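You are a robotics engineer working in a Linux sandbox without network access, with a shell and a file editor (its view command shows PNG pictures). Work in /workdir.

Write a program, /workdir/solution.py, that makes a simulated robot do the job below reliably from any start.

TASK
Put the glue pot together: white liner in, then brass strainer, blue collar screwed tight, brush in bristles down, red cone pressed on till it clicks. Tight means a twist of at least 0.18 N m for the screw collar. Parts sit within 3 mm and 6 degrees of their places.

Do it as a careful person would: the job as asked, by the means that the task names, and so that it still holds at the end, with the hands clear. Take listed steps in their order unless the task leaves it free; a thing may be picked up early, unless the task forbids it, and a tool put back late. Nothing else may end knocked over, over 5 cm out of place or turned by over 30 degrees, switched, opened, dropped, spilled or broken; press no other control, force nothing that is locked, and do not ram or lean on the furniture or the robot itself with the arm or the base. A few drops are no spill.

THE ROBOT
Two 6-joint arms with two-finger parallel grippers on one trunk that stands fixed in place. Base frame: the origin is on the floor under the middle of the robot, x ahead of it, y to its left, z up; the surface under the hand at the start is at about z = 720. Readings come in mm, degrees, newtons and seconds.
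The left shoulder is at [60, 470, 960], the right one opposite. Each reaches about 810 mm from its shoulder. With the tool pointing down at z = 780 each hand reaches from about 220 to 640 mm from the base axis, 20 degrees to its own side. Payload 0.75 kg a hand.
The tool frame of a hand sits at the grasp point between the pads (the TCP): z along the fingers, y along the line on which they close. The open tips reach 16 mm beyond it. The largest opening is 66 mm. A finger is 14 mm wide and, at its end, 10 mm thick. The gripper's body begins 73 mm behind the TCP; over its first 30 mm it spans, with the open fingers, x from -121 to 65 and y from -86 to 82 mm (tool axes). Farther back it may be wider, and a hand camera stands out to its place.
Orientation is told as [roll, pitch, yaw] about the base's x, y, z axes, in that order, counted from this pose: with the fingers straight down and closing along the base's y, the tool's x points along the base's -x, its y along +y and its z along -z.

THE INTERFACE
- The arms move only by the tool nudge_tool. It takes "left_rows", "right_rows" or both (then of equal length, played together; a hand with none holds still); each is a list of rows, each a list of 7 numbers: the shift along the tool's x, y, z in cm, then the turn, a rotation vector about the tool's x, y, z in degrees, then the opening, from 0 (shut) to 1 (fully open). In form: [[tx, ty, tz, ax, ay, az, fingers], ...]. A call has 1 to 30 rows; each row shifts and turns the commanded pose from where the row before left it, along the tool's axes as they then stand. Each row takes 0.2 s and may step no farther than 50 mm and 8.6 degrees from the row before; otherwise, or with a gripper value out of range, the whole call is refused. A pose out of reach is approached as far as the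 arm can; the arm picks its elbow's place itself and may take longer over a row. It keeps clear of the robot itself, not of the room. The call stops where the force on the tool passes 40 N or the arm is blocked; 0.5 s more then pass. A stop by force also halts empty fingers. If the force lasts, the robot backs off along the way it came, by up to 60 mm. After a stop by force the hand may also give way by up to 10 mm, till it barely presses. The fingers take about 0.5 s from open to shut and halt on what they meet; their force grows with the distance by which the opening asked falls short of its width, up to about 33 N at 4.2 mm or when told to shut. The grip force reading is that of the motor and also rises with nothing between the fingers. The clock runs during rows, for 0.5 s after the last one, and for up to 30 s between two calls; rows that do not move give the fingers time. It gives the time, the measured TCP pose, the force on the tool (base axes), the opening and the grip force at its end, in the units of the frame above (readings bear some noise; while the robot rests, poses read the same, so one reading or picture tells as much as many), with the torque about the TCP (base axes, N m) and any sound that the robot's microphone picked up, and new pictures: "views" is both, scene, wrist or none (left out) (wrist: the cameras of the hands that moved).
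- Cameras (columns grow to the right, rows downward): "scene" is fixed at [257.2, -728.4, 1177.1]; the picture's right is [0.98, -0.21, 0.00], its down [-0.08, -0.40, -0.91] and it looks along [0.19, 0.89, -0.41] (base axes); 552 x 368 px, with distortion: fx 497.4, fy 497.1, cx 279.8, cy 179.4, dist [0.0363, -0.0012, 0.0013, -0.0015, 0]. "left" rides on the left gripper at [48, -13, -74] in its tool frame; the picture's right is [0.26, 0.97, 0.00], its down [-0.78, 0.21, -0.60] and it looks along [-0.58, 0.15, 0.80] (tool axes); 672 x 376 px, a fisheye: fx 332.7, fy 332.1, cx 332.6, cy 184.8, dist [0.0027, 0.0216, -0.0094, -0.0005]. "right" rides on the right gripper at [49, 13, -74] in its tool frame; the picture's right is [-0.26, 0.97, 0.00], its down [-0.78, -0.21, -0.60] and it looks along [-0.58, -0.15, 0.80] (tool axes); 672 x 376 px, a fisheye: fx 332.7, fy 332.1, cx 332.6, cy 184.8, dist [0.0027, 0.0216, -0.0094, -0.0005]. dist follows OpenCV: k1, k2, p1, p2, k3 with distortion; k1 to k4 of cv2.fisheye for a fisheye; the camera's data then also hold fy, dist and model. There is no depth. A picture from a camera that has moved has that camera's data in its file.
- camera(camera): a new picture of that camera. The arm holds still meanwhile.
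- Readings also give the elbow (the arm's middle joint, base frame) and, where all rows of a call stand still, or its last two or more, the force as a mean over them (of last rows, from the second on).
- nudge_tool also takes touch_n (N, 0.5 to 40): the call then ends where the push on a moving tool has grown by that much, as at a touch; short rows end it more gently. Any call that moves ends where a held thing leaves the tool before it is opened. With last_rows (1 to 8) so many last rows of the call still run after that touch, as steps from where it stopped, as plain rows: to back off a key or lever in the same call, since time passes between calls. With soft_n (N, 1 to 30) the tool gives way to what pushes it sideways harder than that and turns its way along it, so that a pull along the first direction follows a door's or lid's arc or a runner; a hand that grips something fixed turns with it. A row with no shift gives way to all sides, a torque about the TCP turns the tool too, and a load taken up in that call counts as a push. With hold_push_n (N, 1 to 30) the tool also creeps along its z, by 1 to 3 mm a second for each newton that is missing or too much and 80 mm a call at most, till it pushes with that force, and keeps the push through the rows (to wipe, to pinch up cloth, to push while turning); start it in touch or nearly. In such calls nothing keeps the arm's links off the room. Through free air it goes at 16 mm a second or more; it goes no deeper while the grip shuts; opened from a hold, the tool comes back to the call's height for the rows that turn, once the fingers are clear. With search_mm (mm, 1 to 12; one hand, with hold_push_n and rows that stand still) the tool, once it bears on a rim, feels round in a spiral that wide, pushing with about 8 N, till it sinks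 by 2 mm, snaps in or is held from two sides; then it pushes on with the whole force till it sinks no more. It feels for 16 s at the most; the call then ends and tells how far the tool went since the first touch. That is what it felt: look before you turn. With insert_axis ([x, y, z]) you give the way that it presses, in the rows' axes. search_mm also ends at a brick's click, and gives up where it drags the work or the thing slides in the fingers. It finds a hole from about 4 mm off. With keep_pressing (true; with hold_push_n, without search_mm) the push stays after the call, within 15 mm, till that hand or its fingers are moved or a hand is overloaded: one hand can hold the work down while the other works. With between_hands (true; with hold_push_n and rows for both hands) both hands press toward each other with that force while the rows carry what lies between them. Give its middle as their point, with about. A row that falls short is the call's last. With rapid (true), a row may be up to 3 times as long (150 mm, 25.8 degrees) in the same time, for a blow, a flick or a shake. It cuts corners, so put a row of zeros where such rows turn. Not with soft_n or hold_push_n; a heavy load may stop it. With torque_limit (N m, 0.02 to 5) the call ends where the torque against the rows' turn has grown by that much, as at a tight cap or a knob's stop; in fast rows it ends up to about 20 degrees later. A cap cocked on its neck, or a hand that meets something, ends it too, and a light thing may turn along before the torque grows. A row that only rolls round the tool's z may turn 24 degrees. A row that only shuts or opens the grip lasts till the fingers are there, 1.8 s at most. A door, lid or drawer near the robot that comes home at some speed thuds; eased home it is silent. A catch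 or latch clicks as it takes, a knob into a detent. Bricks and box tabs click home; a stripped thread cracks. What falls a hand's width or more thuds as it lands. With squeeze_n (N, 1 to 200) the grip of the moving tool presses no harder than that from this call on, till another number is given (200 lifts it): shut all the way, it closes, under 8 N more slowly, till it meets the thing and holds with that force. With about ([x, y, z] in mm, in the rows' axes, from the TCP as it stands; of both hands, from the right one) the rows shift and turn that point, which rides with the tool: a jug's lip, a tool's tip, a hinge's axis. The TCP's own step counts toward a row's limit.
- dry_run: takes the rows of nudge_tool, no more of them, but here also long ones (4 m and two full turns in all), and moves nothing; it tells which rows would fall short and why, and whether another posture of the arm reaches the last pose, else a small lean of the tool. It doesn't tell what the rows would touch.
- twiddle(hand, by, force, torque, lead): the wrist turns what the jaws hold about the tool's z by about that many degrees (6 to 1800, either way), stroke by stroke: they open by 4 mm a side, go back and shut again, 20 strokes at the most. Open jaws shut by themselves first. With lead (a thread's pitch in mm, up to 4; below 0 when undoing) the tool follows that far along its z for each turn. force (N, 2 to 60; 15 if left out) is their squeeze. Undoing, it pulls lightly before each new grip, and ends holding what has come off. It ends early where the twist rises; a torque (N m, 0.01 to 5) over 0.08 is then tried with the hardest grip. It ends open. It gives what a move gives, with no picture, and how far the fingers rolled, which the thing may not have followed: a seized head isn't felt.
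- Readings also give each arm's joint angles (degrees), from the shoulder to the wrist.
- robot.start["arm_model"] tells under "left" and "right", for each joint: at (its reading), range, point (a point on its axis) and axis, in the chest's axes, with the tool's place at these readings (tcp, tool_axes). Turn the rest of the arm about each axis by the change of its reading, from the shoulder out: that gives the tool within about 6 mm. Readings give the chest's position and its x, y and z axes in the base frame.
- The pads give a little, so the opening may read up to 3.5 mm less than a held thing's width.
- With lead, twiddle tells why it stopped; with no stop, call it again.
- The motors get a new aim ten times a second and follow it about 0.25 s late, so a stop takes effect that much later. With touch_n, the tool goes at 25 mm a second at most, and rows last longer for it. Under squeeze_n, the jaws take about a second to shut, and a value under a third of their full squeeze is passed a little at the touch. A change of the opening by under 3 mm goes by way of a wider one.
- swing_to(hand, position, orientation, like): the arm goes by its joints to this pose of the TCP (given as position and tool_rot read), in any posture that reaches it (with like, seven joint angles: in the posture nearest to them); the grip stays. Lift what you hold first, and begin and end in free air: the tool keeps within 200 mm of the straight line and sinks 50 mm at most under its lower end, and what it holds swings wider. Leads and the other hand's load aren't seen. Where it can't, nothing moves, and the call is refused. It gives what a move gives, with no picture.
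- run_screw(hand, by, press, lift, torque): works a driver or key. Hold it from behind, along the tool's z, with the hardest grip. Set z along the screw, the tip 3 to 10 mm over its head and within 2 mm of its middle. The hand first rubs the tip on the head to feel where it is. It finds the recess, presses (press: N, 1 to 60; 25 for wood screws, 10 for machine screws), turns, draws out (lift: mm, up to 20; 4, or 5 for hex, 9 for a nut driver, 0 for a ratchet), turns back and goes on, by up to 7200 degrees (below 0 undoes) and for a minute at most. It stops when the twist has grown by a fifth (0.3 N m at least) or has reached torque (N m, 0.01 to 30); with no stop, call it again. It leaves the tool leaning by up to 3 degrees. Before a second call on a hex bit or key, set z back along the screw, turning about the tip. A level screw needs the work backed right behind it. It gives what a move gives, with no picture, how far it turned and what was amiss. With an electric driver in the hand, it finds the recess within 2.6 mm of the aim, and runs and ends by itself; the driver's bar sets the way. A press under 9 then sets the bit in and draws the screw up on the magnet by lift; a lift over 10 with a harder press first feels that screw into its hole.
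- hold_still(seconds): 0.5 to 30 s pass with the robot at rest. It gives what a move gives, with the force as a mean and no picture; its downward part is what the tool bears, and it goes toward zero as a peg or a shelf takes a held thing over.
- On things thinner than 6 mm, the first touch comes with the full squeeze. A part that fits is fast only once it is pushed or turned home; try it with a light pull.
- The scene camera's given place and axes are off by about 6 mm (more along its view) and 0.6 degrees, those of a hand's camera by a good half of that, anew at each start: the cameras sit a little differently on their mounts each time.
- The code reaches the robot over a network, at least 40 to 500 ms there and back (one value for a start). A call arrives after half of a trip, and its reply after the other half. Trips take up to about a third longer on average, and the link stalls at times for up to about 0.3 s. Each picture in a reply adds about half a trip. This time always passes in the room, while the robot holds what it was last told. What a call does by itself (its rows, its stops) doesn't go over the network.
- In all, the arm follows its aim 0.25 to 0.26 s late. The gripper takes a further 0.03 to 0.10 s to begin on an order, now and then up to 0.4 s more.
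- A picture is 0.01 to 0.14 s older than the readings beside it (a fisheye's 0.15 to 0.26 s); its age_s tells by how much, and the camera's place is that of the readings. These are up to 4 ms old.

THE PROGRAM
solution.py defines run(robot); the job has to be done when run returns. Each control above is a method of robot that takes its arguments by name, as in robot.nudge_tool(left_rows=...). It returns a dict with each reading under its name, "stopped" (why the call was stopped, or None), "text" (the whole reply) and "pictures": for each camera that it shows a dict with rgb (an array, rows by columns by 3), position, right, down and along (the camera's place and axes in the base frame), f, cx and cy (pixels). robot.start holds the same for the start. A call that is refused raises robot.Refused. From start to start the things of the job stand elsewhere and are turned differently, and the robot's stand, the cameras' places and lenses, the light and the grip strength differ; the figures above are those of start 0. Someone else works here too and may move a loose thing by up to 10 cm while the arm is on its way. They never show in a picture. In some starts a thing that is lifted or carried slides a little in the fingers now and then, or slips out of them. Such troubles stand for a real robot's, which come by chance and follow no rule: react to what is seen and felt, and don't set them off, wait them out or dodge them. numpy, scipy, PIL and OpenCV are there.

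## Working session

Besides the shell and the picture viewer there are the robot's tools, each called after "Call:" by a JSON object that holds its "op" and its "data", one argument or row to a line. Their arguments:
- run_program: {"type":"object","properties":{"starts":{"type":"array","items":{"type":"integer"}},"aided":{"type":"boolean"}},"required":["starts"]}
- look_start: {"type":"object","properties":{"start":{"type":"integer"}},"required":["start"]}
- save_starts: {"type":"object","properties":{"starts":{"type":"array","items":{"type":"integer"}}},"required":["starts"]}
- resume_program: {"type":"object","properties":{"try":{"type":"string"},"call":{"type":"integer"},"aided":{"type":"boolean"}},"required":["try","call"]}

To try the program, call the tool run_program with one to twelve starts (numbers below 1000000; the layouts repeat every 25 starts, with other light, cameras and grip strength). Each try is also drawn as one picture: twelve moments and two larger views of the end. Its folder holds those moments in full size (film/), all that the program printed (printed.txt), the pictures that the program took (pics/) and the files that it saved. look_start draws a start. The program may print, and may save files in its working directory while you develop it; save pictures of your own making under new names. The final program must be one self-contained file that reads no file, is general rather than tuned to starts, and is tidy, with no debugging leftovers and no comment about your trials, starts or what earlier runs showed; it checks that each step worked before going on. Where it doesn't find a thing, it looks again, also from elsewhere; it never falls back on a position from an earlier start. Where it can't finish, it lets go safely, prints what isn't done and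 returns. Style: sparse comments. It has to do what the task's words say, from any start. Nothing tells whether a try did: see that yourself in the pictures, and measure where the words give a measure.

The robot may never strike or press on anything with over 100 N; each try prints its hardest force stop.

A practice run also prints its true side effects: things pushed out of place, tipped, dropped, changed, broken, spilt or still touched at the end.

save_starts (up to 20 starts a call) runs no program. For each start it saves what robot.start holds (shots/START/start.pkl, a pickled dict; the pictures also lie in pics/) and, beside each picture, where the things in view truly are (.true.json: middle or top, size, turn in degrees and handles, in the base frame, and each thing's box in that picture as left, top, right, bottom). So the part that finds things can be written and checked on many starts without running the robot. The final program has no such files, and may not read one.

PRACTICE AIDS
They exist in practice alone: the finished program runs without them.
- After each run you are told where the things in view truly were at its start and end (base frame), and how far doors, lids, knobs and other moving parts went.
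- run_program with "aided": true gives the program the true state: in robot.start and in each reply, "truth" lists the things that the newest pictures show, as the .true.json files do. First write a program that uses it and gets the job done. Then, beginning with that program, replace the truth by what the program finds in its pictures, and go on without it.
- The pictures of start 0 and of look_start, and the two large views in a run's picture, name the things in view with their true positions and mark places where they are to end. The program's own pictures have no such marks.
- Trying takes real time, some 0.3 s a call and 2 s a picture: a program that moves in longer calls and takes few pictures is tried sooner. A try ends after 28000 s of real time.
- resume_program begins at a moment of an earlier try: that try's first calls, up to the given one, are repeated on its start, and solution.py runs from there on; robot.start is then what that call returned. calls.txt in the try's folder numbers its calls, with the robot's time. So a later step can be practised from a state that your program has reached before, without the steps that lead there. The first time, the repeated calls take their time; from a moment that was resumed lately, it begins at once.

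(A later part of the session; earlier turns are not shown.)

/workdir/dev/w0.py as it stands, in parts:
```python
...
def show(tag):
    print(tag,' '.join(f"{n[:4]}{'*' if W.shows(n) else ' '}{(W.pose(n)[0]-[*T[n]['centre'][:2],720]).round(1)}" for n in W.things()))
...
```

Call:
{"op": "run_program", "data": {
  "starts": [0,1,3,4,5,7,9,11,12,13,18,20],
  "aided": true
}}

```text
start 0: the program ran to its end; ended at 628 s after 260 calls; force stops 0; side effects: gp cone is still touched; picture: runs/018_start0/film.png
truly, at the start (base frame, mm): glue pot middle [457.0, -91.0, 759.0], turned -86.0 degrees; liner middle [526.0, 185.0, 755.0], turned -6.0 degrees; strainer middle [539.0, 60.0, 755.0], turned -27.0 degrees; pot brush middle [414.0, 47.0, 777.0], turned 87.0 degrees; screw collar middle [444.0, -239.0, 740.0], turned 71.0 degrees; cone cap middle [533.0, -221.0, 748.0], turned 46.0 degrees; brush holder middle [592.0, -60.0, 749.0], turned -90.0 degrees; gluer switch middle [682.0, 205.0, 831.0], turned to -45.0 degrees (shut -45.0, open 45.0); belt switch middle [682.0, 262.0, 831.0], turned to -45.0 degrees (shut -45.0, open 45.0); belt speed dial middle [682.0, 319.0, 831.0], turned to -45.0 degrees (shut -45.0, open 45.0)
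truly, at the end (base frame, mm): glue pot middle [459.0, -90.0, 759.0], turned -85.0 degrees; pot brush middle [459.0, -89.0, 809.0], turned 65.0 degrees; screw collar middle [459.0, -90.0, 810.0], turned 69.0 degrees; cone cap middle [358.0, -384.0, 968.0], turned 95.0 degrees; heater switch middle [682.0, 376.0, 831.0], turned to -45.0 degrees (shut -45.0, open 45.0); belt speed dial middle [682.0, 319.0, 831.0], turned to -45.0 degrees (shut -45.0, open 45.0); temperature dial middle [682.0, 433.0, 831.0], turned to 0.0 degrees (shut -45.0, open 45.0); belt switch middle [682.0, 262.0, 831.0], turned to -45.0 degrees (shut -45.0, open 45.0); gluer switch middle [682.0, 205.0, 831.0], turned to -45.0 degrees (shut -45.0, open 45.0)
truly, parts that move: gluer switch turns from -45 (shut) to 45 (open) degrees: -45 at the start, -45 to -45 on the way, -45 at the end; belt switch turns from -45 (shut) to 45 (open) degrees: -45 at the start, -45 to -45 on the way, -45 at the end; belt speed dial turns from -45 (shut) to 45 (open) degrees: -45 at the start, -45 to -45 on the way, -45 at the end; heater switch turns from -45 (shut) to 45 (open) degrees: -45 at the start, -45 to -45 on the way, -45 at the end; temperature dial turns from -45 (shut) to 45 (open) degrees: 0 at the start, 0 to 0 on the way, 0 at the end
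real 1663 cpu 118 calls 260

start 1: the program ran to its end; ended at 585 s after 191 calls; force stops 0; side effects: none; picture: runs/018_start1/film.png
truly, at the start (base frame, mm): glue pot middle [359.0, 35.0, 759.0], turned -81.0 degrees; liner middle [495.0, 143.0, 755.0], turned -8.0 degrees; strainer middle [436.0, 223.0, 755.0], turned -126.0 degrees; pot brush middle [329.0, -109.0, 777.0], turned -15.0 degrees; screw collar middle [492.0, -49.0, 740.0], turned -70.0 degrees; cone cap middle [403.0, -137.0, 748.0], turned -76.0 degrees; gluer switch middle [582.0, 305.0, 831.0], turned to -45.0 degrees (shut -45.0, open 45.0); belt switch middle [582.0, 362.0, 831.0], turned to -45.0 degrees (shut -45.0, open 45.0); belt speed dial middle [582.0, 419.0, 831.0], turned to -45.0 degrees (shut -45.0, open 45.0); heater switch middle [582.0, 476.0, 831.0], turned to -45.0 degrees (shut -45.0, open 45.0); brush holder middle [492.0, 40.0, 749.0], turned -90.0 degrees; temperature dial middle [582.0, 533.0, 831.0], turned to 0.0 degrees (shut -45.0, open 45.0)
truly, at the end (base frame, mm): glue pot middle [360.0, 34.0, 759.0], turned -81.0 degrees; screw collar middle [360.0, 34.0, 810.0], turned -28.0 degrees; cone cap middle [360.0, 34.0, 849.0], turned -66.0 degrees; belt switch middle [582.0, 362.0, 831.0], turned to -45.0 degrees (shut -45.0, open 45.0); belt speed dial middle [582.0, 419.0, 831.0], turned to -45.0 degrees (shut -45.0, open 45.0); gluer switch middle [582.0, 305.0, 831.0], turned to -45.0 degrees (shut -45.0, open 45.0); heater switch middle [582.0, 476.0, 831.0], turned to -45.0 degrees (shut -45.0, open 45.0); temperature dial middle [582.0, 533.0, 831.0], turned to 0.0 degrees (shut -45.0, open 45.0); brush holder middle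 [492.0, 40.0, 749.0], turned -90.0 degrees; size 41 right insole middle [751.0, -363.0, 754.0]
truly, parts that move: gluer switch turns from -45 (shut) to 45 (open) degrees: -45 at the start, -45 to -45 on the way, -45 at the end; belt switch turns from -45 (shut) to 45 (open) degrees: -45 at the start, -45 to -45 on the way, -45 at the end; belt speed dial turns from -45 (shut) to 45 (open) degrees: -45 at the start, -45 to -45 on the way, -45 at the end; heater switch turns from -45 (shut) to 45 (open) degrees: -45 at the start, -45 to -45 on the way, -45 at the end; temperature dial turns from -45 (shut) to 45 (open) degrees: 0 at the start, 0 to 0 on the way, 0 at the end
real 1376 cpu 110 calls 191

start 3: the program ran to its end; ended at 504 s after 177 calls; force stops 0; side effects: none; picture: runs/018_start3/film.png
truly, at the start (base frame, mm): glue pot middle [439.0, 89.0, 759.0], turned -92.0 degrees; liner middle [553.0, 174.0, 755.0], turned 32.0 degrees; strainer middle [445.0, 262.0, 755.0], turned 71.0 degrees; pot brush middle [545.0, -3.0, 777.0], turned 176.0 degrees; screw collar middle [407.0, -29.0, 740.0], turned -132.0 degrees; cone cap middle [506.0, -96.0, 748.0], turned -58.0 degrees; brush holder middle [592.0, 90.0, 749.0], turned -90.0 degrees; gluer switch middle [682.0, 355.0, 831.0], turned to -45.0 degrees (shut -45.0, open 45.0); belt switch middle [682.0, 412.0, 831.0], turned to -45.0 degrees (shut -45.0, open 45.0)
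truly, at the end (base frame, mm): glue pot middle [440.0, 88.0, 759.0], turned -92.0 degrees; screw collar middle [440.0, 88.0, 810.0], turned -119.0 degrees; cone cap middle [440.0, 88.0, 849.0], turned -11.0 degrees; belt switch middle [682.0, 412.0, 831.0], turned to -45.0 degrees (shut -45.0, open 45.0); gluer switch middle [682.0, 355.0, 831.0], turned to -45.0 degrees (shut -45.0, open 45.0); belt speed dial middle [682.0, 469.0, 831.0], turned to -45.0 degrees (shut -45.0, open 45.0); heater switch middle [682.0, 526.0, 831.0], turned to -45.0 degrees (shut -45.0, open 45.0); temperature dial middle [682.0, 583.0, 831.0], turned to 0.0 degrees (shut -45.0, open 45.0)
truly, parts that move: gluer switch turns from -45 (shut) to 45 (open) degrees: -45 at the start, -45 to -45 on the way, -45 at the end; belt switch turns from -45 (shut) to 45 (open) degrees: -45 at the start, -45 to -45 on the way, -45 at the end; belt speed dial turns from -45 (shut) to 45 (open) degrees: -45 at the start, -45 to -45 on the way, -45 at the end; heater switch turns from -45 (shut) to 45 (open) degrees: -45 at the start, -45 to -45 on the way, -45 at the end; temperature dial turns from -45 (shut) to 45 (open) degrees: 0 at the start, 0 to 0 on the way, 0 at the end
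real 1212 cpu 105 calls 177

start 4: the program ran to its end; ended at 589 s after 205 calls; force stops 0; side effects: none; picture: runs/018_start4/film.png
truly, at the start (base frame, mm): glue pot middle [454.0, 47.0, 759.0], turned -94.0 degrees; liner middle [462.0, 162.0, 755.0], turned -113.0 degrees; strainer middle [596.0, 161.0, 755.0], turned -115.0 degrees; pot brush middle [517.0, -145.0, 777.0], turned 45.0 degrees; screw collar middle [435.0, -138.0, 740.0], turned 122.0 degrees; cone cap middle [585.0, -34.0, 748.0], turned -73.0 degrees; brush holder middle [592.0, 40.0, 749.0], turned -90.0 degrees; gluer switch middle [682.0, 305.0, 831.0], turned to -45.0 degrees (shut -45.0, open 45.0)
truly, at the end (base frame, mm): glue pot middle [456.0, 47.0, 759.0], turned -96.0 degrees; screw collar middle [456.0, 47.0, 810.0], turned 162.0 degrees; cone cap middle [456.0, 47.0, 849.0], turned -90.0 degrees; belt switch middle [682.0, 362.0, 831.0], turned to -45.0 degrees (shut -45.0, open 45.0); belt speed dial middle [682.0, 419.0, 831.0], turned to -45.0 degrees (shut -45.0, open 45.0); gluer switch middle [682.0, 305.0, 831.0], turned to -45.0 degrees (shut -45.0, open 45.0); heater switch middle [682.0, 476.0, 831.0], turned to -45.0 degrees (shut -45.0, open 45.0); temperature dial middle [682.0, 533.0, 831.0], turned to 0.0 degrees (shut -45.0, open 45.0)
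truly, parts that move: gluer switch turns from -45 (shut) to 45 (open) degrees: -45 at the start, -45 to -45 on the way, -45 at the end; belt switch turns from -45 (shut) to 45 (open) degrees: -45 at the start, -45 to -45 on the way, -45 at the end; belt speed dial turns from -45 (shut) to 45 (open) degrees: -45 at the start, -45 to -45 on the way, -45 at the end; heater switch turns from -45 (shut) to 45 (open) degrees: -45 at the start, -45 to -45 on the way, -45 at the end; temperature dial turns from -45 (shut) to 45 (open) degrees: 0 at the start, 0 to 0 on the way, 0 at the end
real 1358 cpu 107 calls 205

start 5: the program ran to its end; ended at 554 s after 193 calls; force stops 1, the hardest at 40 N; side effects: gp cone on the floor; picture: runs/018_start5/film.png
truly, at the start (base frame, mm): glue pot middle [508.0, 117.0, 759.0], turned 162.0 degrees; liner middle [341.0, 175.0, 755.0], turned -153.0 degrees; strainer middle [356.0, -169.0, 755.0], turned 49.0 degrees; pot brush middle [429.0, -87.0, 777.0], turned -6.0 degrees; screw collar middle [341.0, 34.0, 740.0], turned 172.0 degrees; cone cap middle [317.0, -47.0, 748.0], turned 164.0 degrees; gluer switch middle [582.0, 255.0, 831.0], turned to -45.0 degrees (shut -45.0, open 45.0); brush holder middle [492.0, -10.0, 749.0], turned -90.0 degrees; belt switch middle [582.0, 312.0, 831.0], turned to -45.0 degrees (shut -45.0, open 45.0); belt speed dial middle [582.0, 369.0, 831.0], turned to -45.0 degrees (shut -45.0, open 45.0); heater switch middle [582.0, 426.0, 831.0], turned to -45.0 degrees (shut -45.0, open 45.0); temperature dial middle [582.0, 483.0, 831.0], turned to 0.0 degrees (shut -45.0, open 45.0)
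truly, at the end (base frame, mm): glue pot middle [511.0, 116.0, 759.0], turned 161.0 degrees; strainer middle [512.0, 117.0, 781.0], turned 114.0 degrees; pot brush middle [515.0, 112.0, 809.0], turned 14.0 degrees; screw collar middle [511.0, 116.0, 810.0], turned -108.0 degrees; gluer switch middle [582.0, 255.0, 831.0], turned to -45.0 degrees (shut -45.0, open 45.0); brush holder middle [492.0, -10.0, 749.0], turned -90.0 degrees; belt switch middle [582.0, 312.0, 831.0], turned to -45.0 degrees (shut -45.0, open 45.0); belt speed dial middle [582.0, 369.0, 831.0], turned to -45.0 degrees (shut -45.0, open 45.0); heater switch middle [582.0, 426.0, 831.0], turned to -45.0 degrees (shut -45.0, open 45.0); temperature dial middle [582.0, 483.0, 831.0], turned to 0.0 degrees (shut -45.0, open 45.0)
truly, parts that move: gluer switch turns from -45 (shut) to 45 (open) degrees: -45 at the start, -45 to -45 on the way, -45 at the end; belt switch turns from -45 (shut) to 45 (open) degrees: -45 at the start, -45 to -45 on the way, -45 at the end; belt speed dial turns from -45 (shut) to 45 (open) degrees: -45 at the start, -45 to -45 on the way, -45 at the end; heater switch turns from -45 (shut) to 45 (open) degrees: -45 at the start, -45 to -45 on the way, -45 at the end; temperature dial turns from -45 (shut) to 45 (open) degrees: 0 at the start, 0 to 0 on the way, 0 at the end
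With the cone: the cone has moved.
With the cone: stopped in row 6 (left hand): the force on the tool passed its limit at 40 N (the readings are from after the stop); the commanded pose is now the measured one.
With the cone: stopped in row 5 (left hand): the held thing left the tool; the commanded pose is now the measured one.
With the cone: stopped in row 6 (left hand): the held thing left the tool; the commanded pose is now the measured one.
Traceback (most recent call last):
  File "solution.py", line 1650, in run
    globals().get('_experiment', _run)(spy)
    ~~~~~~~~~~~~~~~~~~~~~~~~~~~~~~~~~~^^^^^
  File "solution.py", line 1532, in run
    job.fit(name)
    ~~~~~~~^^^^^^
  File "solution.py", line 1514, in fit
    if self.advance(name):
       ~~~~~~~~~~~~^^^^^^
  File "solution.py", line 1606, in g
    out = f(self, *a, **k)
  File "solution.py", line 1504, in advance
    raise GiveUp("the cone does not click")
<run_path>.GiveUp: the cone does not click

real 1430 cpu 118 calls 193

start 7: the program ran to its end; ended at 567 s after 181 calls; force stops 0; side effects: none; picture: runs/018_start7/film.png
truly, at the start (base frame, mm): glue pot middle [420.0, 196.0, 759.0], turned -17.0 degrees; liner middle [550.0, 284.0, 755.0], turned 135.0 degrees; strainer middle [471.0, 42.0, 755.0], turned -49.0 degrees; pot brush middle [534.0, -60.0, 777.0], turned 150.0 degrees; screw collar middle [402.0, -106.0, 740.0], turned 15.0 degrees; cone cap middle [391.0, 2.0, 748.0], turned 55.0 degrees; gluer switch middle [632.0, 405.0, 831.0], turned to -45.0 degrees (shut -45.0, open 45.0); belt switch middle [632.0, 462.0, 831.0], turned to -45.0 degrees (shut -45.0, open 45.0); brush holder middle [542.0, 140.0, 749.0], turned -90.0 degrees; belt speed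 dial middle [632.0, 519.0, 831.0], turned to -45.0 degrees (shut -45.0, open 45.0)
truly, at the end (base frame, mm): glue pot middle [421.0, 195.0, 759.0], turned -17.0 degrees; screw collar middle [421.0, 195.0, 810.0], turned -143.0 degrees; cone cap middle [421.0, 195.0, 849.0], turned 74.0 degrees; belt speed dial middle [632.0, 519.0, 831.0], turned to -45.0 degrees (shut -45.0, open 45.0); belt switch middle [632.0, 462.0, 831.0], turned to -45.0 degrees (shut -45.0, open 45.0); heater switch middle [632.0, 576.0, 831.0], turned to -45.0 degrees (shut -45.0, open 45.0); gluer switch middle [632.0, 405.0, 831.0], turned to -45.0 degrees (shut -45.0, open 45.0); temperature dial middle [632.0, 633.0, 831.0], turned to 0.0 degrees (shut -45.0, open 45.0)
truly, parts that move: gluer switch turns from -45 (shut) to 45 (open) degrees: -45 at the start, -45 to -45 on the way, -45 at the end; belt switch turns from -45 (shut) to 45 (open) degrees: -45 at the start, -45 to -45 on the way, -45 at the end; belt speed dial turns from -45 (shut) to 45 (open) degrees: -45 at the start, -45 to -45 on the way, -45 at the end; heater switch turns from -45 (shut) to 45 (open) degrees: -45 at the start, -45 to -45 on the way, -45 at the end; temperature dial turns from -45 (shut) to 45 (open) degrees: 0 at the start, 0 to 0 on the way, 0 at the end; glue roller turns from 0 (shut) to 360 (open) degrees: 0 at the start, 0 to 0 on the way, 0 at the end
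real 1387 cpu 107 calls 181

start 9: the program ran to its end; ended at 601 s after 206 calls; force stops 0; side effects: none; picture: runs/018_start9/film.png
truly, at the start (base frame, mm): glue pot middle [504.0, 66.0, 759.0], turned -106.0 degrees; liner middle [639.0, 135.0, 755.0], turned 29.0 degrees; strainer middle [595.0, 219.0, 755.0], turned -155.0 degrees; pot brush middle [471.0, 268.0, 777.0], turned -166.0 degrees; screw collar middle [496.0, -144.0, 740.0], turned 108.0 degrees; cone cap middle [619.0, -107.0, 748.0], turned -1.0 degrees; gluer switch middle [732.0, 305.0, 831.0], turned to -45.0 degrees (shut -45.0, open 45.0); belt switch middle [732.0, 362.0, 831.0], turned to -45.0 degrees (shut -45.0, open 45.0); belt speed dial middle [732.0, 419.0, 831.0], turned to -45.0 degrees (shut -45.0, open 45.0); brush holder middle [642.0, 40.0, 749.0], turned -90.0 degrees
truly, at the end (base frame, mm): glue pot middle [484.0, 79.0, 759.0], turned -105.0 degrees; screw collar middle [484.0, 79.0, 810.0], turned -159.0 degrees; cone cap middle [484.0, 79.0, 849.0], turned 21.0 degrees; belt switch middle [732.0, 362.0, 831.0], turned to -45.0 degrees (shut -45.0, open 45.0); belt speed dial middle [732.0, 419.0, 831.0], turned to -45.0 degrees (shut -45.0, open 45.0); gluer switch middle [732.0, 305.0, 831.0], turned to -45.0 degrees (shut -45.0, open 45.0); heater switch middle [732.0, 476.0, 831.0], turned to -45.0 degrees (shut -45.0, open 45.0); temperature dial middle [732.0, 533.0, 831.0], turned to 0.0 degrees (shut -45.0, open 45.0)
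truly, parts that move: gluer switch turns from -45 (shut) to 45 (open) degrees: -45 at the start, -45 to -45 on the way, -45 at the end; belt switch turns from -45 (shut) to 45 (open) degrees: -45 at the start, -45 to -45 on the way, -45 at the end; belt speed dial turns from -45 (shut) to 45 (open) degrees: -45 at the start, -45 to -45 on the way, -45 at the end; heater switch turns from -45 (shut) to 45 (open) degrees: -45 at the start, -45 to -45 on the way, -45 at the end; temperature dial turns from -45 (shut) to 45 (open) degrees: 0 at the start, 0 to 0 on the way, 0 at the end
With the liner: the liner has moved.
real 1455 cpu 113 calls 206

start 11: the program ran to its end; ended at 854 s after 300 calls; force stops 0; side effects: none; picture: runs/018_start11/film.png
truly, at the start (base frame, mm): glue pot middle [379.0, -77.0, 759.0], turned -100.0 degrees; liner middle [459.0, 164.0, 755.0], turned 119.0 degrees; strainer middle [453.0, 51.0, 755.0], turned 101.0 degrees; pot brush middle [503.0, -78.0, 785.0], turned 73.0 degrees; screw collar middle [384.0, -217.0, 740.0], turned -94.0 degrees; cone cap middle [506.0, -253.0, 748.0], turned 42.0 degrees; brush holder middle [498.0, -56.0, 749.0], turned -99.0 degrees; gluer switch middle [632.0, 205.0, 831.0], turned to -45.0 degrees (shut -45.0, open 45.0); belt switch middle [632.0, 262.0, 831.0], turned to -45.0 degrees (shut -45.0, open 45.0); belt speed dial middle [632.0, 319.0, 831.0], turned to -45.0 degrees (shut -45.0, open 45.0)
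truly, at the end (base frame, mm): glue pot middle [379.0, -83.0, 759.0], turned -94.0 degrees; pot brush middle [503.0, -78.0, 785.0], turned 73.0 degrees; screw collar middle [379.0, -83.0, 810.0], turned -97.0 degrees; cone cap middle [506.0, -253.0, 748.0], turned 42.0 degrees; brush holder middle [498.0, -56.0, 749.0], turned -99.0 degrees; gluer switch middle [632.0, 205.0, 831.0], turned to -45.0 degrees (shut -45.0, open 45.0); heater switch middle [632.0, 376.0, 831.0], turned to -45.0 degrees (shut -45.0, open 45.0); belt speed dial middle [632.0, 319.0, 831.0], turned to -45.0 degrees (shut -45.0, open 45.0); temperature dial middle [632.0, 433.0, 831.0], turned to 0.0 degrees (shut -45.0, open 45.0); belt switch middle [632.0, 262.0, 831.0], turned to -45.0 degrees (shut -45.0, open 45.0)
truly, parts that move: gluer switch turns from -45 (shut) to 45 (open) degrees: -45 at the start, -45 to -45 on the way, -45 at the end; belt switch turns from -45 (shut) to 45 (open) degrees: -45 at the start, -45 to -45 on the way, -45 at the end; belt speed dial turns from -45 (shut) to 45 (open) degrees: -45 at the start, -45 to -45 on the way, -45 at the end; heater switch turns from -45 (shut) to 45 (open) degrees: -45 at the start, -45 to -45 on the way, -45 at the end; temperature dial turns from -45 (shut) to 45 (open) degrees: 0 at the start, 0 to 0 on the way, 0 at the end
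With the brush: the brush has moved.
With the brush: the brush does not show.
With the brush: the brush does not show.
With the brush: the brush does not show.
With the brush: the brush does not show.
With the brush: the brush does not show.
With the brush: the brush does not show.
With the brush: the brush does not show.
Traceback (most recent call last):
  File "solution.py", line 1650, in run
    globals().get('_experiment', _run)(spy)
    ~~~~~~~~~~~~~~~~~~~~~~~~~~~~~~~~~~^^^^^
  File "solution.py", line 1532, in run
    job.fit(name)
    ~~~~~~~^^^^^^
  File "solution.py", line 1521, in fit
    raise GiveUp(f"the {name} does not get into its place")
<run_path>.GiveUp: the brush does not get into its place

real 2040 cpu 307 calls 300

start 12: the program ran to its end; ended at 707 s after 259 calls; force stops 0; side effects: gp cone is still touched; picture: runs/018_start12/film.png
truly, at the start (base frame, mm): glue pot middle [467.0, -6.0, 759.0], turned -106.0 degrees; liner middle [481.0, 158.0, 755.0], turned -24.0 degrees; strainer middle [583.0, 196.0, 755.0], turned 139.0 degrees; pot brush middle [600.0, -32.0, 777.0], turned 35.0 degrees; screw collar middle [472.0, -217.0, 740.0], turned 86.0 degrees; cone cap middle [581.0, -179.0, 748.0], turned -62.0 degrees; gluer switch middle [682.0, 255.0, 831.0], turned to -45.0 degrees (shut -45.0, open 45.0); belt switch middle [682.0, 312.0, 831.0], turned to -45.0 degrees (shut -45.0, open 45.0); brush holder middle [605.0, 8.0, 749.0], turned -95.0 degrees; belt speed dial middle [682.0, 369.0, 831.0], turned to -45.0 degrees (shut -45.0, open 45.0); heater switch middle [682.0, 426.0, 831.0], turned to -45.0 degrees (shut -45.0, open 45.0)
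truly, at the end (base frame, mm): glue pot middle [445.0, -31.0, 759.0], turned -102.0 degrees; pot brush middle [446.0, -31.0, 809.0], turned 42.0 degrees; screw collar middle [445.0, -31.0, 810.0], turned 138.0 degrees; cone cap middle [370.0, -366.0, 966.0], turned -15.0 degrees; belt speed dial middle [682.0, 369.0, 831.0], turned to -45.0 degrees (shut -45.0, open 45.0); heater switch middle [682.0, 426.0, 831.0], turned to -45.0 degrees (shut -45.0, open 45.0); belt switch middle [682.0, 312.0, 831.0], turned to -45.0 degrees (shut -45.0, open 45.0); temperature dial middle [682.0, 483.0, 831.0], turned to 0.0 degrees (shut -45.0, open 45.0); gluer switch middle [682.0, 255.0, 831.0], turned to -45.0 degrees (shut -45.0, open 45.0)
truly, parts that move: gluer switch turns from -45 (shut) to 45 (open) degrees: -45 at the start, -45 to -45 on the way, -45 at the end; belt switch turns from -45 (shut) to 45 (open) degrees: -45 at the start, -45 to -45 on the way, -45 at the end; belt speed dial turns from -45 (shut) to 45 (open) degrees: -45 at the start, -45 to -45 on the way, -45 at the end; heater switch turns from -45 (shut) to 45 (open) degrees: -45 at the start, -45 to -45 on the way, -45 at the end; temperature dial turns from -45 (shut) to 45 (open) degrees: 0 at the start, 0 to 0 on the way, 0 at the end
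real 1751 cpu 113 calls 259

start 13: the program ran to its end; ended at 870 s after 291 calls; force stops 5, the hardest at 46 N; side effects: none; picture: runs/018_start13/film.png
truly, at the start (base frame, mm): glue pot middle [476.0, 47.0, 759.0], turned -94.0 degrees; liner middle [436.0, 242.0, 755.0], turned -155.0 degrees; strainer middle [584.0, 164.0, 755.0], turned -106.0 degrees; pot brush middle [472.0, 155.0, 777.0], turned 0.0 degrees; screw collar middle [431.0, -171.0, 740.0], turned -91.0 degrees; cone cap middle [586.0, -199.0, 748.0], turned -96.0 degrees; brush holder middle [592.0, 40.0, 749.0], turned -90.0 degrees; gluer switch middle [682.0, 305.0, 831.0], turned to -45.0 degrees (shut -45.0, open 45.0); belt switch middle [682.0, 362.0, 831.0], turned to -45.0 degrees (shut -45.0, open 45.0); belt speed dial middle [682.0, 419.0, 831.0], turned to -45.0 degrees (shut -45.0, open 45.0)
truly, at the end (base frame, mm): glue pot middle [475.0, 46.0, 759.0], turned -93.0 degrees; screw collar middle [475.0, 46.0, 810.0], turned 131.0 degrees; cone cap middle [475.0, 46.0, 849.0], turned -48.0 degrees; brush holder middle [592.0, 40.0, 749.0], turned -90.0 degrees; gluer switch middle [682.0, 305.0, 831.0], turned to -45.0 degrees (shut -45.0, open 45.0); belt switch middle [682.0, 362.0, 831.0], turned to -45.0 degrees (shut -45.0, open 45.0); belt speed dial middle [682.0, 419.0, 831.0], turned to -45.0 degrees (shut -45.0, open 45.0)
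truly, parts that move: gluer switch turns from -45 (shut) to 45 (open) degrees: -45 at the start, -45 to -45 on the way, -45 at the end; belt switch turns from -45 (shut) to 45 (open) degrees: -45 at the start, -45 to -45 on the way, -45 at the end; belt speed dial turns from -45 (shut) to 45 (open) degrees: -45 at the start, -45 to -45 on the way, -45 at the end; heater switch turns from -45 (shut) to 45 (open) degrees: -45 at the start, -45 to -45 on the way, -45 at the end; temperature dial turns from -45 (shut) to 45 (open) degrees: 0 at the start, 0 to 0 on the way, 0 at the end
With the strainer: the strainer does not go in.
With the cone: stopped in row 7 (left hand): the force on the tool passed its limit at 40 N (the readings are from after the stop); the commanded pose is now the measured one.
With the cone: the fingers do not get round the pot.
With the cone: stopped in row 2 (left hand): the force on the tool passed its limit at 43 N (the readings are from after the stop); the commanded pose is now the measured one.
With the cone: the fingers do not get round the pot.
With the cone: stopped in row 7 (left hand): the force on the tool passed its limit at 46 N (the readings are from after the stop); the commanded pose is now the measured one.
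With the cone: stopped in row 6 (left hand): the force on the tool passed its limit at 40 N (the readings are from after the stop); the commanded pose is now the measured one.
With the cone: the fingers do not get round the pot.
With the cone: stopped in row 7 (left hand): the force on the tool passed its limit at 41 N (the readings are from after the stop); the commanded pose is now the measured one.
Traceback (most recent call last):
  File "solution.py", line 1650, in run
    globals().get('_experiment', _run)(spy)
    ~~~~~~~~~~~~~~~~~~~~~~~~~~~~~~~~~~^^^^^
  File "solution.py", line 1532, in run
    job.fit(name)
    ~~~~~~~^^^^^^
  File "solution.py", line 1521, in fit
    raise GiveUp(f"the {name} does not get into its place")
<run_path>.GiveUp: the cone does not get into its place

real 1943 cpu 159 calls 291

start 18: the program ran to its end; ended at 907 s after 354 calls; force stops 7, the hardest at 40 N; side effects: none; picture: runs/018_start18/film.png
truly, at the start (base frame, mm): glue pot middle [544.0, -97.0, 759.0], turned -109.0 degrees; liner middle [530.0, 134.0, 755.0], turned -128.0 degrees; strainer middle [410.0, 9.0, 755.0], turned -63.0 degrees; pot brush middle [353.0, 90.0, 777.0], turned 51.0 degrees; screw collar middle [433.0, 181.0, 740.0], turned 146.0 degrees; cone cap middle [413.0, -143.0, 748.0], turned -103.0 degrees; brush holder middle [542.0, 40.0, 749.0], turned -90.0 degrees; gluer switch middle [632.0, 305.0, 831.0], turned to -45.0 degrees (shut -45.0, open 45.0); belt switch middle [632.0, 362.0, 831.0], turned to -45.0 degrees (shut -45.0, open 45.0)
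truly, at the end (base frame, mm): glue pot middle [525.0, -117.0, 759.0], turned -106.0 degrees; screw collar middle [525.0, -117.0, 810.0], turned 74.0 degrees; cone cap middle [525.0, -117.0, 849.0], turned -113.0 degrees; brush holder middle [542.0, 40.0, 749.0], turned -90.0 degrees; belt switch middle [632.0, 362.0, 831.0], turned to -45.0 degrees (shut -45.0, open 45.0); belt speed dial middle [632.0, 419.0, 831.0], turned to -45.0 degrees (shut -45.0, open 45.0); gluer switch middle [632.0, 305.0, 831.0], turned to -45.0 degrees (shut -45.0, open 45.0); heater switch middle [632.0, 476.0, 831.0], turned to -45.0 degrees (shut -45.0, open 45.0); size 41 right insole middle [834.0, -295.0, 740.0]; size 41 right insole middle [825.0, -313.0, 747.0]; temperature dial middle [632.0, 533.0, 831.0], turned to 0.0 degrees (shut -45.0, open 45.0); size 41 right insole middle [817.0, -330.0, 751.0]; size 41 right insole middle [807.0, -347.0, 753.0]; size 41 right insole middle [801.0, -363.0, 754.0]; size 41 right insole middle [805.0, -379.0, 756.0]
truly, parts that move: gluer switch turns from -45 (shut) to 45 (open) degrees: -45 at the start, -45 to -45 on the way, -45 at the end; belt switch turns from -45 (shut) to 45 (open) degrees: -45 at the start, -45 to -45 on the way, -45 at the end; temperature dial turns from -45 (shut) to 45 (open) degrees: 0 at the start, 0 to 0 on the way, 0 at the end; belt speed dial turns from -45 (shut) to 45 (open) degrees: -45 at the start, -45 to -45 on the way, -45 at the end; heater switch turns from -45 (shut) to 45 (open) degrees: -45 at the start, -45 to -45 on the way, -45 at the end
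With the cone: the fingers do not get round the pot.
With the cone: stopped in row 7 (right hand): the force on the tool passed its limit at 40 N (the readings are from after the stop); the commanded pose is now the measured one.
With the cone: stopped in row 7 (right hand): the force on the tool passed its limit at 40 N (the readings are from after the stop); the commanded pose is now the measured one.
With the cone: stopped in row 6 (right hand): the force on the tool passed its limit at 40 N (the readings are from after the stop); the commanded pose is now the measured one.
With the cone: stopped in row 6 (right hand): the force on the tool passed its limit at 40 N (the readings are from after the stop); the commanded pose is now the measured one.
With the cone: stopped in row 6 (right hand): the force on the tool passed its limit at 40 N (the readings are from after the stop); the commanded pose is now the measured one.
With the cone: stopped in row 6 (right hand): the force on the tool passed its limit at 40 N (the readings are from after the stop); the commanded pose is now the measured one.
With the cone: stopped in row 6 (right hand): the force on the tool passed its limit at 40 N (the readings are from after the stop); the commanded pose is now the measured one.
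Traceback (most recent call last):
  File "solution.py", line 1650, in run
    globals().get('_experiment', _run)(spy)
    ~~~~~~~~~~~~~~~~~~~~~~~~~~~~~~~~~~^^^^^
  File "solution.py", line 1532, in run
    job.fit(name)
    ~~~~~~~^^^^^^
  File "solution.py", line 1521, in fit
    raise GiveUp(f"the {name} does not get into its place")
<run_path>.GiveUp: the cone does not get into its place

real 2170 cpu 210 calls 354

start 20: the program ran to its end; ended at 752 s after 195 calls; force stops 0; side effects: gp strainer is still touched; picture: runs/018_start20/film.png
truly, at the start (base frame, mm): glue pot middle [370.0, 140.0, 759.0], turned -90.0 degrees; liner middle [377.0, 294.0, 755.0], turned 59.0 degrees; strainer middle [367.0, 379.0, 755.0], turned 37.0 degrees; pot brush middle [351.0, -74.0, 777.0], turned -73.0 degrees; screw collar middle [328.0, 19.0, 740.0], turned -18.0 degrees; cone cap middle [498.0, -3.0, 748.0], turned -39.0 degrees; belt switch middle [582.0, 462.0, 831.0], turned to -45.0 degrees (shut -45.0, open 45.0); gluer switch middle [582.0, 405.0, 831.0], turned to -45.0 degrees (shut -45.0, open 45.0); belt speed dial middle [582.0, 519.0, 831.0], turned to -45.0 degrees (shut -45.0, open 45.0); heater switch middle [582.0, 576.0, 831.0], turned to -45.0 degrees (shut -45.0, open 45.0); brush holder middle [492.0, 140.0, 749.0], turned -90.0 degrees; temperature dial middle [582.0, 633.0, 831.0], turned to 0.0 degrees (shut -45.0, open 45.0)
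truly, at the end (base frame, mm): glue pot middle [370.0, 140.0, 759.0], turned -90.0 degrees; liner middle [370.0, 139.0, 772.0], turned 56.0 degrees; strainer middle [349.0, 166.0, 875.0], turned 42.0 degrees; pot brush middle [351.0, -74.0, 777.0], turned -73.0 degrees; screw collar middle [328.0, 19.0, 740.0], turned -18.0 degrees; cone cap middle [498.0, -3.0, 748.0], turned -39.0 degrees; brush holder middle [492.0, 140.0, 749.0], turned -90.0 degrees; gluer switch middle [582.0, 405.0, 831.0], turned to -45.0 degrees (shut -45.0, open 45.0); belt switch middle [582.0, 462.0, 831.0], turned to -45.0 degrees (shut -45.0, open 45.0); belt speed dial middle [582.0, 519.0, 831.0], turned to -45.0 degrees (shut -45.0, open 45.0)
truly, parts that move: belt switch turns from -45 (shut) to 45 (open) degrees: -45 at the start, -45 to -45 on the way, -45 at the end; gluer switch turns from -45 (shut) to 45 (open) degrees: -45 at the start, -45 to -45 on the way, -45 at the end; belt speed dial turns from -45 (shut) to 45 (open) degrees: -45 at the start, -45 to -45 on the way, -45 at the end; heater switch turns from -45 (shut) to 45 (open) degrees: -45 at the start, -45 to -45 on the way, -45 at the end; temperature dial turns from -45 (shut) to 45 (open) degrees: 0 at the start, 0 to 0 on the way, 0 at the end
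With the liner: the liner does not go in.
With the liner: the liner does not go in.
With the liner: the liner does not go in.
With the liner: the liner does not go in.
With the liner: the liner does not go in.
With the liner: the liner does not go in.
With the strainer: the strainer does not go in.
With the strainer: the strainer does not go in.
With the strainer: the strainer does not go in.
With the strainer: the strainer does not go in.
With the strainer: the strainer does not go in.
With the strainer: the strainer does not go in.
With the strainer: the strainer does not go in.
With the strainer: the strainer does not go in.
Traceback (most recent call last):
  File "solution.py", line 1650, in run
    globals().get('_experiment', _run)(spy)
    ~~~~~~~~~~~~~~~~~~~~~~~~~~~~~~~~~~^^^^^
  File "solution.py", line 1532, in run
    job.fit(name)
    ~~~~~~~^^^^^^
  File "solution.py", line 1521, in fit
    raise GiveUp(f"the {name} does not get into its place")
<run_path>.GiveUp: the strainer does not get into its place

real 1817 cpu 123 calls 195
```

```bash
cd /workdir && cat > dev/show.sh <<'E'
#!/bin/bash
# show.sh run pattern count [full]
f=/workdir/runs/$1/debug.txt
n=$(grep -n -m1 "$2" $f | cut -d: -f1)
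if [ -z "$4" ]; then tail -n +$n $f | grep -v "^    see\|^        \|  STATE" | head -$3 | cut -c1-210 | sed 's/; the commanded pose is now the measured one//'
else tail -n +$n $f | grep -v "  STATE" | head -$3 | cut -c1-$4 | sed 's/; the commanded pose is now the measured one//'; fi
E
chmod +x dev/show.sh; dev/show.sh 018_start0 "STEP insert cone" 50; echo; grep -c "STEP pick cone" runs/018_start12/debug.txt;  grep "STEP\|heard" runs/018_start12/debug.txt | cut -c1-150 | tail -24
```

```text
STEP insert cone right
#238 t573.8 nudge r n16  p[462.8 -88.9 920.8] F[-11.1 -11.2  -3. ] Tz0.01 op40.8/33.4 
#240 t578.2 nudge r n9  p[461.6 -90.3 892.7] F[1.9 1.3 3.3] Tz0.06 op40.8/33.5 
    miss [1.  1.3 0.2]
    miss [0.7 1.8 0.1]
#242 t581.9 nudge r n4  p[461.2 -89.7 881.5] F[3.8 2.1 3.4] Tz0.04 op40.8/33.1 
#243 t584.4 nudge r n9  p[459.2 -89.7 860.6] F[2.3 2.2 3.4] Tz0.02 op40.8/33.5 
    miss [1.6 1.6 0.2]
#244 t587.1 nudge r n10  p[462.1 -91.7 857.2] F[2.  1.2 3.1] Tz0.0 op40.8/32.9 
    miss [2.2 1.8 0.3]
#245 t589.6 nudge r n9  p[460.5 -90.1 859.4] F[2.9 2.2 3.2] Tz0.01 op40.8/32.8 
    miss [0.4 0.4 0.2]
    miss [0.8 0.3 0.2]
#247 t594.4 nudge r n11 hold_p=5 p[460.9 -89.4 844.1] F[1.1 0.1 9.6] Tz0.0 op40.8/33.0 
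    seating cone [0.8 0.6 0.6]
#249 t598.1 nudge r n2  p[461.  -89.4 843.7] F[7.7 4.9 1.4] Tz0.01 op61.9/0.1 
#250 t600.0 nudge r n6  p[459.1 -89.8 869.6] F[ 1.1  0.4 -4. ] Tz0.02 op61.9/0.0 
STEP push_home cone right
    seating cone [1.3 0.5 0.2]
#252 t603.9 nudge r n6  p[459.2 -92.1 926.5] F[-1.6 -1.1 -5.7] Tz-0.03 op33.1/33.1 
#253 t606.4 nudge r n9  p[458.6 -92.  899.5] F[3.2 1.8 3.7] Tz0.06 op33.1/32.8 
    miss [0.9 1.2 0. ]
    miss [1.  1.6 0.1]
#255 t612.6 nudge r n16 hold_p=16 p[459.8 -90.1 870.4] F[ 4.7  3.4 18.6] Tz0.08 op33.1/32.7 ['heard: snap']
#256 t614.8 nudge r n7  p[456.8 -91.7 891.4] F[-0.6 -1.1 -5.1] Tz0.01 op32.9/32.2 ['heard: pop']
#258 t624.9 nudge r n30  p[ 362.6 -381.8  993.6] F[7.1 1.3 2.3] Tz0.07 op32.9/32.1 
#259 t626.4 nudge r n4  p[ 357.1 -387.7  990.7] F[7.1 0.8 1.5] Tz0.07 op32.9/32.3 
real 1663 cpu 118 calls 260

1
STEP pick liner
STEP insert liner left
STEP pick strainer
STEP insert strainer left
STEP slide_pot
STEP pick collar
STEP insert collar right
STEP stroke right
STEP stroke right
STEP stroke right
STEP stroke right
STEP stroke right
STEP pick brush
STEP insert brush right
STEP pick cone
STEP insert cone right
STEP push_home cone right
#254 t689.1 nudge r n16 hold_p=16 p[445.4 -19.1 870.8] F[ 2.9  2.9 18.7] Tz0.01 op33.9/25.9 ['heard: snap']
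#255 t691.5 nudge r n7  p[444.9 -18.8 895.6] F[-11.7 -13.8  -2.8] Tz0.01 op33.9/26.3 ['heard: pop']
```

```bash
cd /workdir && dev/show.sh 018_start5 "STEP insert brush" 75 330 | grep -v "^    see"
```

```text
STEP insert brush left
#137 t414.1 nudge l n18  p[517.7 113.6 963. ] F[10.1 -8.4  0.4] Tz0.03 op14.2/32.7 
        pot*[514.9 114.9 721.5][-0.  0.] T[-3.9  2.1 -1. ]t0y161 | col*[514.9 114.8 791. ][-0.3  0.4] at[ 0.  -0.1 69.5] T[-3.8  2.  -0.8]t0y-108 | bru*[521.6 111.1 862.3][0.  0.3] in[51.3 -0.  89.9][-28.6   0.  -49.7] pot[  6.6  -3.8 140.8] T[-4.6  1.6 -2. ]t1y15
#139 t418.3 nudge l n9  p[512.7 116.7 939.5] F[ 2.4 -1.7  3.2] Tz-0.01 op14.2/33.3 
    miss [1.4 1.  0.4]
#140 t420.8 nudge l n9  p[509.7 117.6 937.4] F[ 1.8 -1.4  2.9] Tz-0.02 op14.2/32.9 
    miss [1.2 1.1 0. ]
        pot*[514.9 114.9 721.6][-0.  0.] T[-3.9  2.1 -1.1]t0y161 | col*[514.9 114.8 791.1][-0.3  0.3] at[ 0.  -0.1 69.5] T[-3.8  2.  -0.9]t0y-108 | bru*[513.6 115.5 836. ][-0.1  0.1] in[51.1  0.  90.1][-28.5   0.  -49.7] pot[ -1.2   0.6 114.5] T[-4.6  1.3 -1.8]t1y15
    miss [1.4 1.6 0.1]
#142 t425.9 nudge l n12  p[511.2 113.  879.8] F[ 0.6 -1.2  2.3] Tz-0.03 op14.2/33.6 
#143 t428.4 nudge l n9  p[510.9 118.  858.8] F[ 2.2 -0.6  3.5] Tz-0.02 op14.2/33.2 
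    miss [1.7 0.6 0.2]
#144 t430.9 nudge l n9  p[510.6 115.9 859.6] F[ 1.5 -0.4  2.7] Tz-0.02 op14.2/33.0 
    miss [0.4 0.2 0.2]
        pot*[514.8 115.  721.7][-0.  0.] T[-3.8  2.  -1.2]t0y161 | col*[514.7 114.9 791.3][-0.   0.1] at[-0.  -0.1 69.6] T[-3.7  2.  -1.1]t0y-108 | bru*[515.3 114.1 758. ][0.1 0.1] in[51.   0.  90.3][-28.4  -0.  -49.8] pot[ 0.5 -0.9 36.3] T[-4.4  1.8 -0.7]t1y15
    miss [1.  0.3 0.1]
#146 t436.2 nudge l n11 hold_p=2 p[511.7 114.3 854.5] F[ 0.6 -0.7  7.2] Tz-0.01 op14.2/33.1 
        pot*[514.7 114.9 721.8][-0.  0.] T[-3.7  2.  -1.3]t0y161 | col*[514.7 114.9 791.3][ 0.  -0.1] at[-0.  -0.1 69.6] T[-3.7  2.1 -1.1]t0y-108 | bru*[517.9 111.7 753.2][-0.5  0.5] in[50.8  0.1 90.5][-28.3  -0.  -49.8] pot[ 3.1 -3.3 31.4] T[-4.3  1.9 -0.9]t0y15
    seating brush [0.8 4.5 0.7]
#148 t440.0 nudge l n2  p[512.1 114.6 854.5] F[ 2.6 -1.8  0.2] Tz0.04 op35.3/0.0 
#149 t441.8 nudge l n6  p[508.4 115.9 880.4] F[-0.2  0.5 -4.9] Tz0.01 op35.3/0.1 
        pot*[514.8 114.9 721.7][-0.  0.] T[-3.8  2.  -1.2]t0y161 | bru*[515.7 114.8 752.5][ 0.8 -0.6] at[ 0.9 -0.2 30.7] T[-3.4 -0.2 -0.2]t0y15
STEP pick cone
PLAN cone left tilt 10 cost 17 heading -60
#151 t452.3 nudge l n23  p[313.5 -35.9 820.2] F[ 1.6 -2.7  3.7] Tz0.04 op62.2/0.0 
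        pot*[514.9 115.1 721.8][0. 0.] T[-3.9  1.9 -1.3]t0y161 | bru?[515.8 114.9 752.5][ 0.7 -0.6] at[ 0.8 -0.2 30.7] T[-3.5 -0.3 -0.2]t0y15 | con*[321.  -48.6 721.3][ 0.1 -0. ] T[-4.   1.7 -1.3]t0y164
#153 t456.2 nudge l n10  p[320.4 -46.2 800.4] F[ 1.4 -1.8  2.5] Tz-0.02 op62.2/0.1 
    miss [0.8 0.  0.2]
        pot*[515.1 115.1 721.8][0. 0.] T[-4.1  1.9 -1.3]t0y161 | bru?[515.9 114.9 752.5][ 0.7 -0.6] at[ 0.8 -0.2 30.7] T[-3.6 -0.3 -0.3]t0y15 | con*[ 311.8 -110.4  721.3][-0. -0.] T[-3.8  1.4 -1.3]t0y164
With the cone: the cone has moved.
STEP pick cone
PLAN cone left tilt 20 cost 29 heading -70
#155 t463.7 nudge l n8  p[301.6 -85.  821.3] F[ 3.8 -9.2 -2.9] Tz0.01 op62.2/0.1 
        pot?[515.1 115.1 721.8][0. 0.] T[-4.1  1.9 -1.3]t0y161 | bru?[515.9 114.9 752.5][ 0.7 -0.6] at[ 0.8 -0.2 30.7] T[-3.6 -0.4 -0.3]t0y15 | con*[ 311.8 -110.6  721.4][-0. -0.] T[-3.8  1.6 -1.4]t0y164
#157 t468.0 nudge l n12  p[ 309.3 -106.6  795.1] F[-3.3  7.5  1.1] Tz-0.01 op62.2/0.0 
    miss [1.4 4.9 0.3]
#158 t470.5 nudge l n9  p[ 308.6 -108.9  801.7] F[-0.9  3.4  2.4] Tz-0.02 op62.2/0.0 
    miss [1.2 1.7 0.2]
        pot?[515.1 115.1 721.9][0. 0.] T[-4.1  1.8 -1.4]t0y161 | bru?[515.9 115.  752.6][ 0.7 -0.6] at[ 0.8 -0.2 30.7] T[-3.6 -0.4 -0.3]t0y15 | con*[ 311.8 -110.5  721.4][-0.  0.] T[-3.8  1.5 -1.4]t0y164
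    miss [1.5 1.6 0.2]
#160 t474.9 nudge l n12  p[ 310.5 -109.7  745.2] F[-5.4 11.6  2.9] Tz0.03 op62.2/0.1 
        pot?[515.1 115.2 721.9][0. 0.] T[-4.1  1.8 -1.4]t0y161 | bru?[515.9 115.  752.6][ 0.7 -0.6] at[ 0.8 -0.2 30.7] T[-3.6 -0.4 -0.3]t0y15 | con*[ 311.8 -110.5  721.4][-0.  0.] T[-3.8  1.5 -1.4]t0y164
    miss [2.6 2.4 0.4]
    miss [2.6 2.4 0.4]
#162 t477.7 nudge l n2  p[ 311.6 -110.   744.9] F[-4.4 10.5  3.1] Tz-0.01 op40.5/33.1 
#163 t479.6 nudge l n6  p[ 311.1 -108.7  768.9] F[  6.2 -13.1  -5.4] Tz-0.02 op40.5/32.8 
        pot?[515.1 115.2 721.9][0. 0.] T[-4.1  1.8 -1.4]t0y161 | bru?[515.9 115.  752.6][ 0.7 -0.6] at[ 0.8 -0.2 30.7] T[-3.6 -0.4 -0.4]t0y15 | con*[ 312.2 -109.   745.6][0.4 0.2] in[12.2 -0.5 22.7][-20.1   0.4 -53.7] T[-4.4  0.9 -0.6]t0y164
STEP insert cone left
#165 t485.5 nudge l n19  p[515.1 116.4 920.4] F[ 8.6 -7.7 -0.9] Tz-0.1 op40.5/32.8 
        pot*[514.8 115.2 721.8][0. 0.] T[-3.8  1.8 -1.3]t0y161 | bru*[515.8 113.3 752.9][ 0.6 -0.3] at[ 1.  -1.9 31.1] T[-3.4  1.  -0.6]t0y15 | con*[514.7 115.9 896. ][ 0.5 -0. ] in[12.3 -0.5 22.7][-20.6   0.5 -53.5] pot[ -0.1   0.7 174.1] T[-4.   1.1 -1. ]t0y-137
#167 t489.9 nudge l n9  p[514.9 116.1 898.4] F[ 1.9 -1.3  3.5] Tz0.07 op40.5/32.6 
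    miss [1.  0.6 0.1]
        pot*[514.7 115.2 721.8][0. 0.] T[-3.7  1.8 -1.3]t0y161 | bru*[515.9 113.2 752.9][ 0.5 -0.2] at[ 1.2 -2.  31.1] T[-3.5  1.  -0.7]t0y15 | con*[514.1 114.4 872.8][0.1 0.2] in[12.3 -0.4 22.7][-20.6   0.6 -53.5] pot[ -0.6  -0.9 151. ] T[-4.1  1.6 -0.8]t0y-136
    miss [1.1 0.1 0.2]
#169 t493.9 nudge l n5  p[515.3 116.6 884. ] F[ 1.2 -0.7  3. ] Tz0.09 op40.5/32.8 
#170 t496.3 nudge l n8  p[515.8 116.4 862.3] F[ 2.4 -0.8  2.8] Tz0.01 op40.5/32.7 
    miss [0.5 0.8 0.6]
        pot*[514.6 115.2 721.8][0. 0.] T[-3.6  1.8 -1.3]t0y161 | bru?[515.9 113.2 752.9][ 0.6 -0.2] at[ 1.3 -2.  31.1] T[-3.4  1.  -0.7]t0y15 | con*[515.3 115.2 836.7][ 0.4 -0.5] in[12.3 -0.4 22.8][-20.7   0.6 -53.4] pot[  0.7  -0.1 114.9] T[-4.5  1.1 -0.7]t0y-137
    miss [0.7 1.1 0.6]
#172 t501.2 nudge l n11 hold_p=5 p[516.7 116.  847.4] F[-3.   2.6  8.3] Tz0.0 op40.3/32.2 
```

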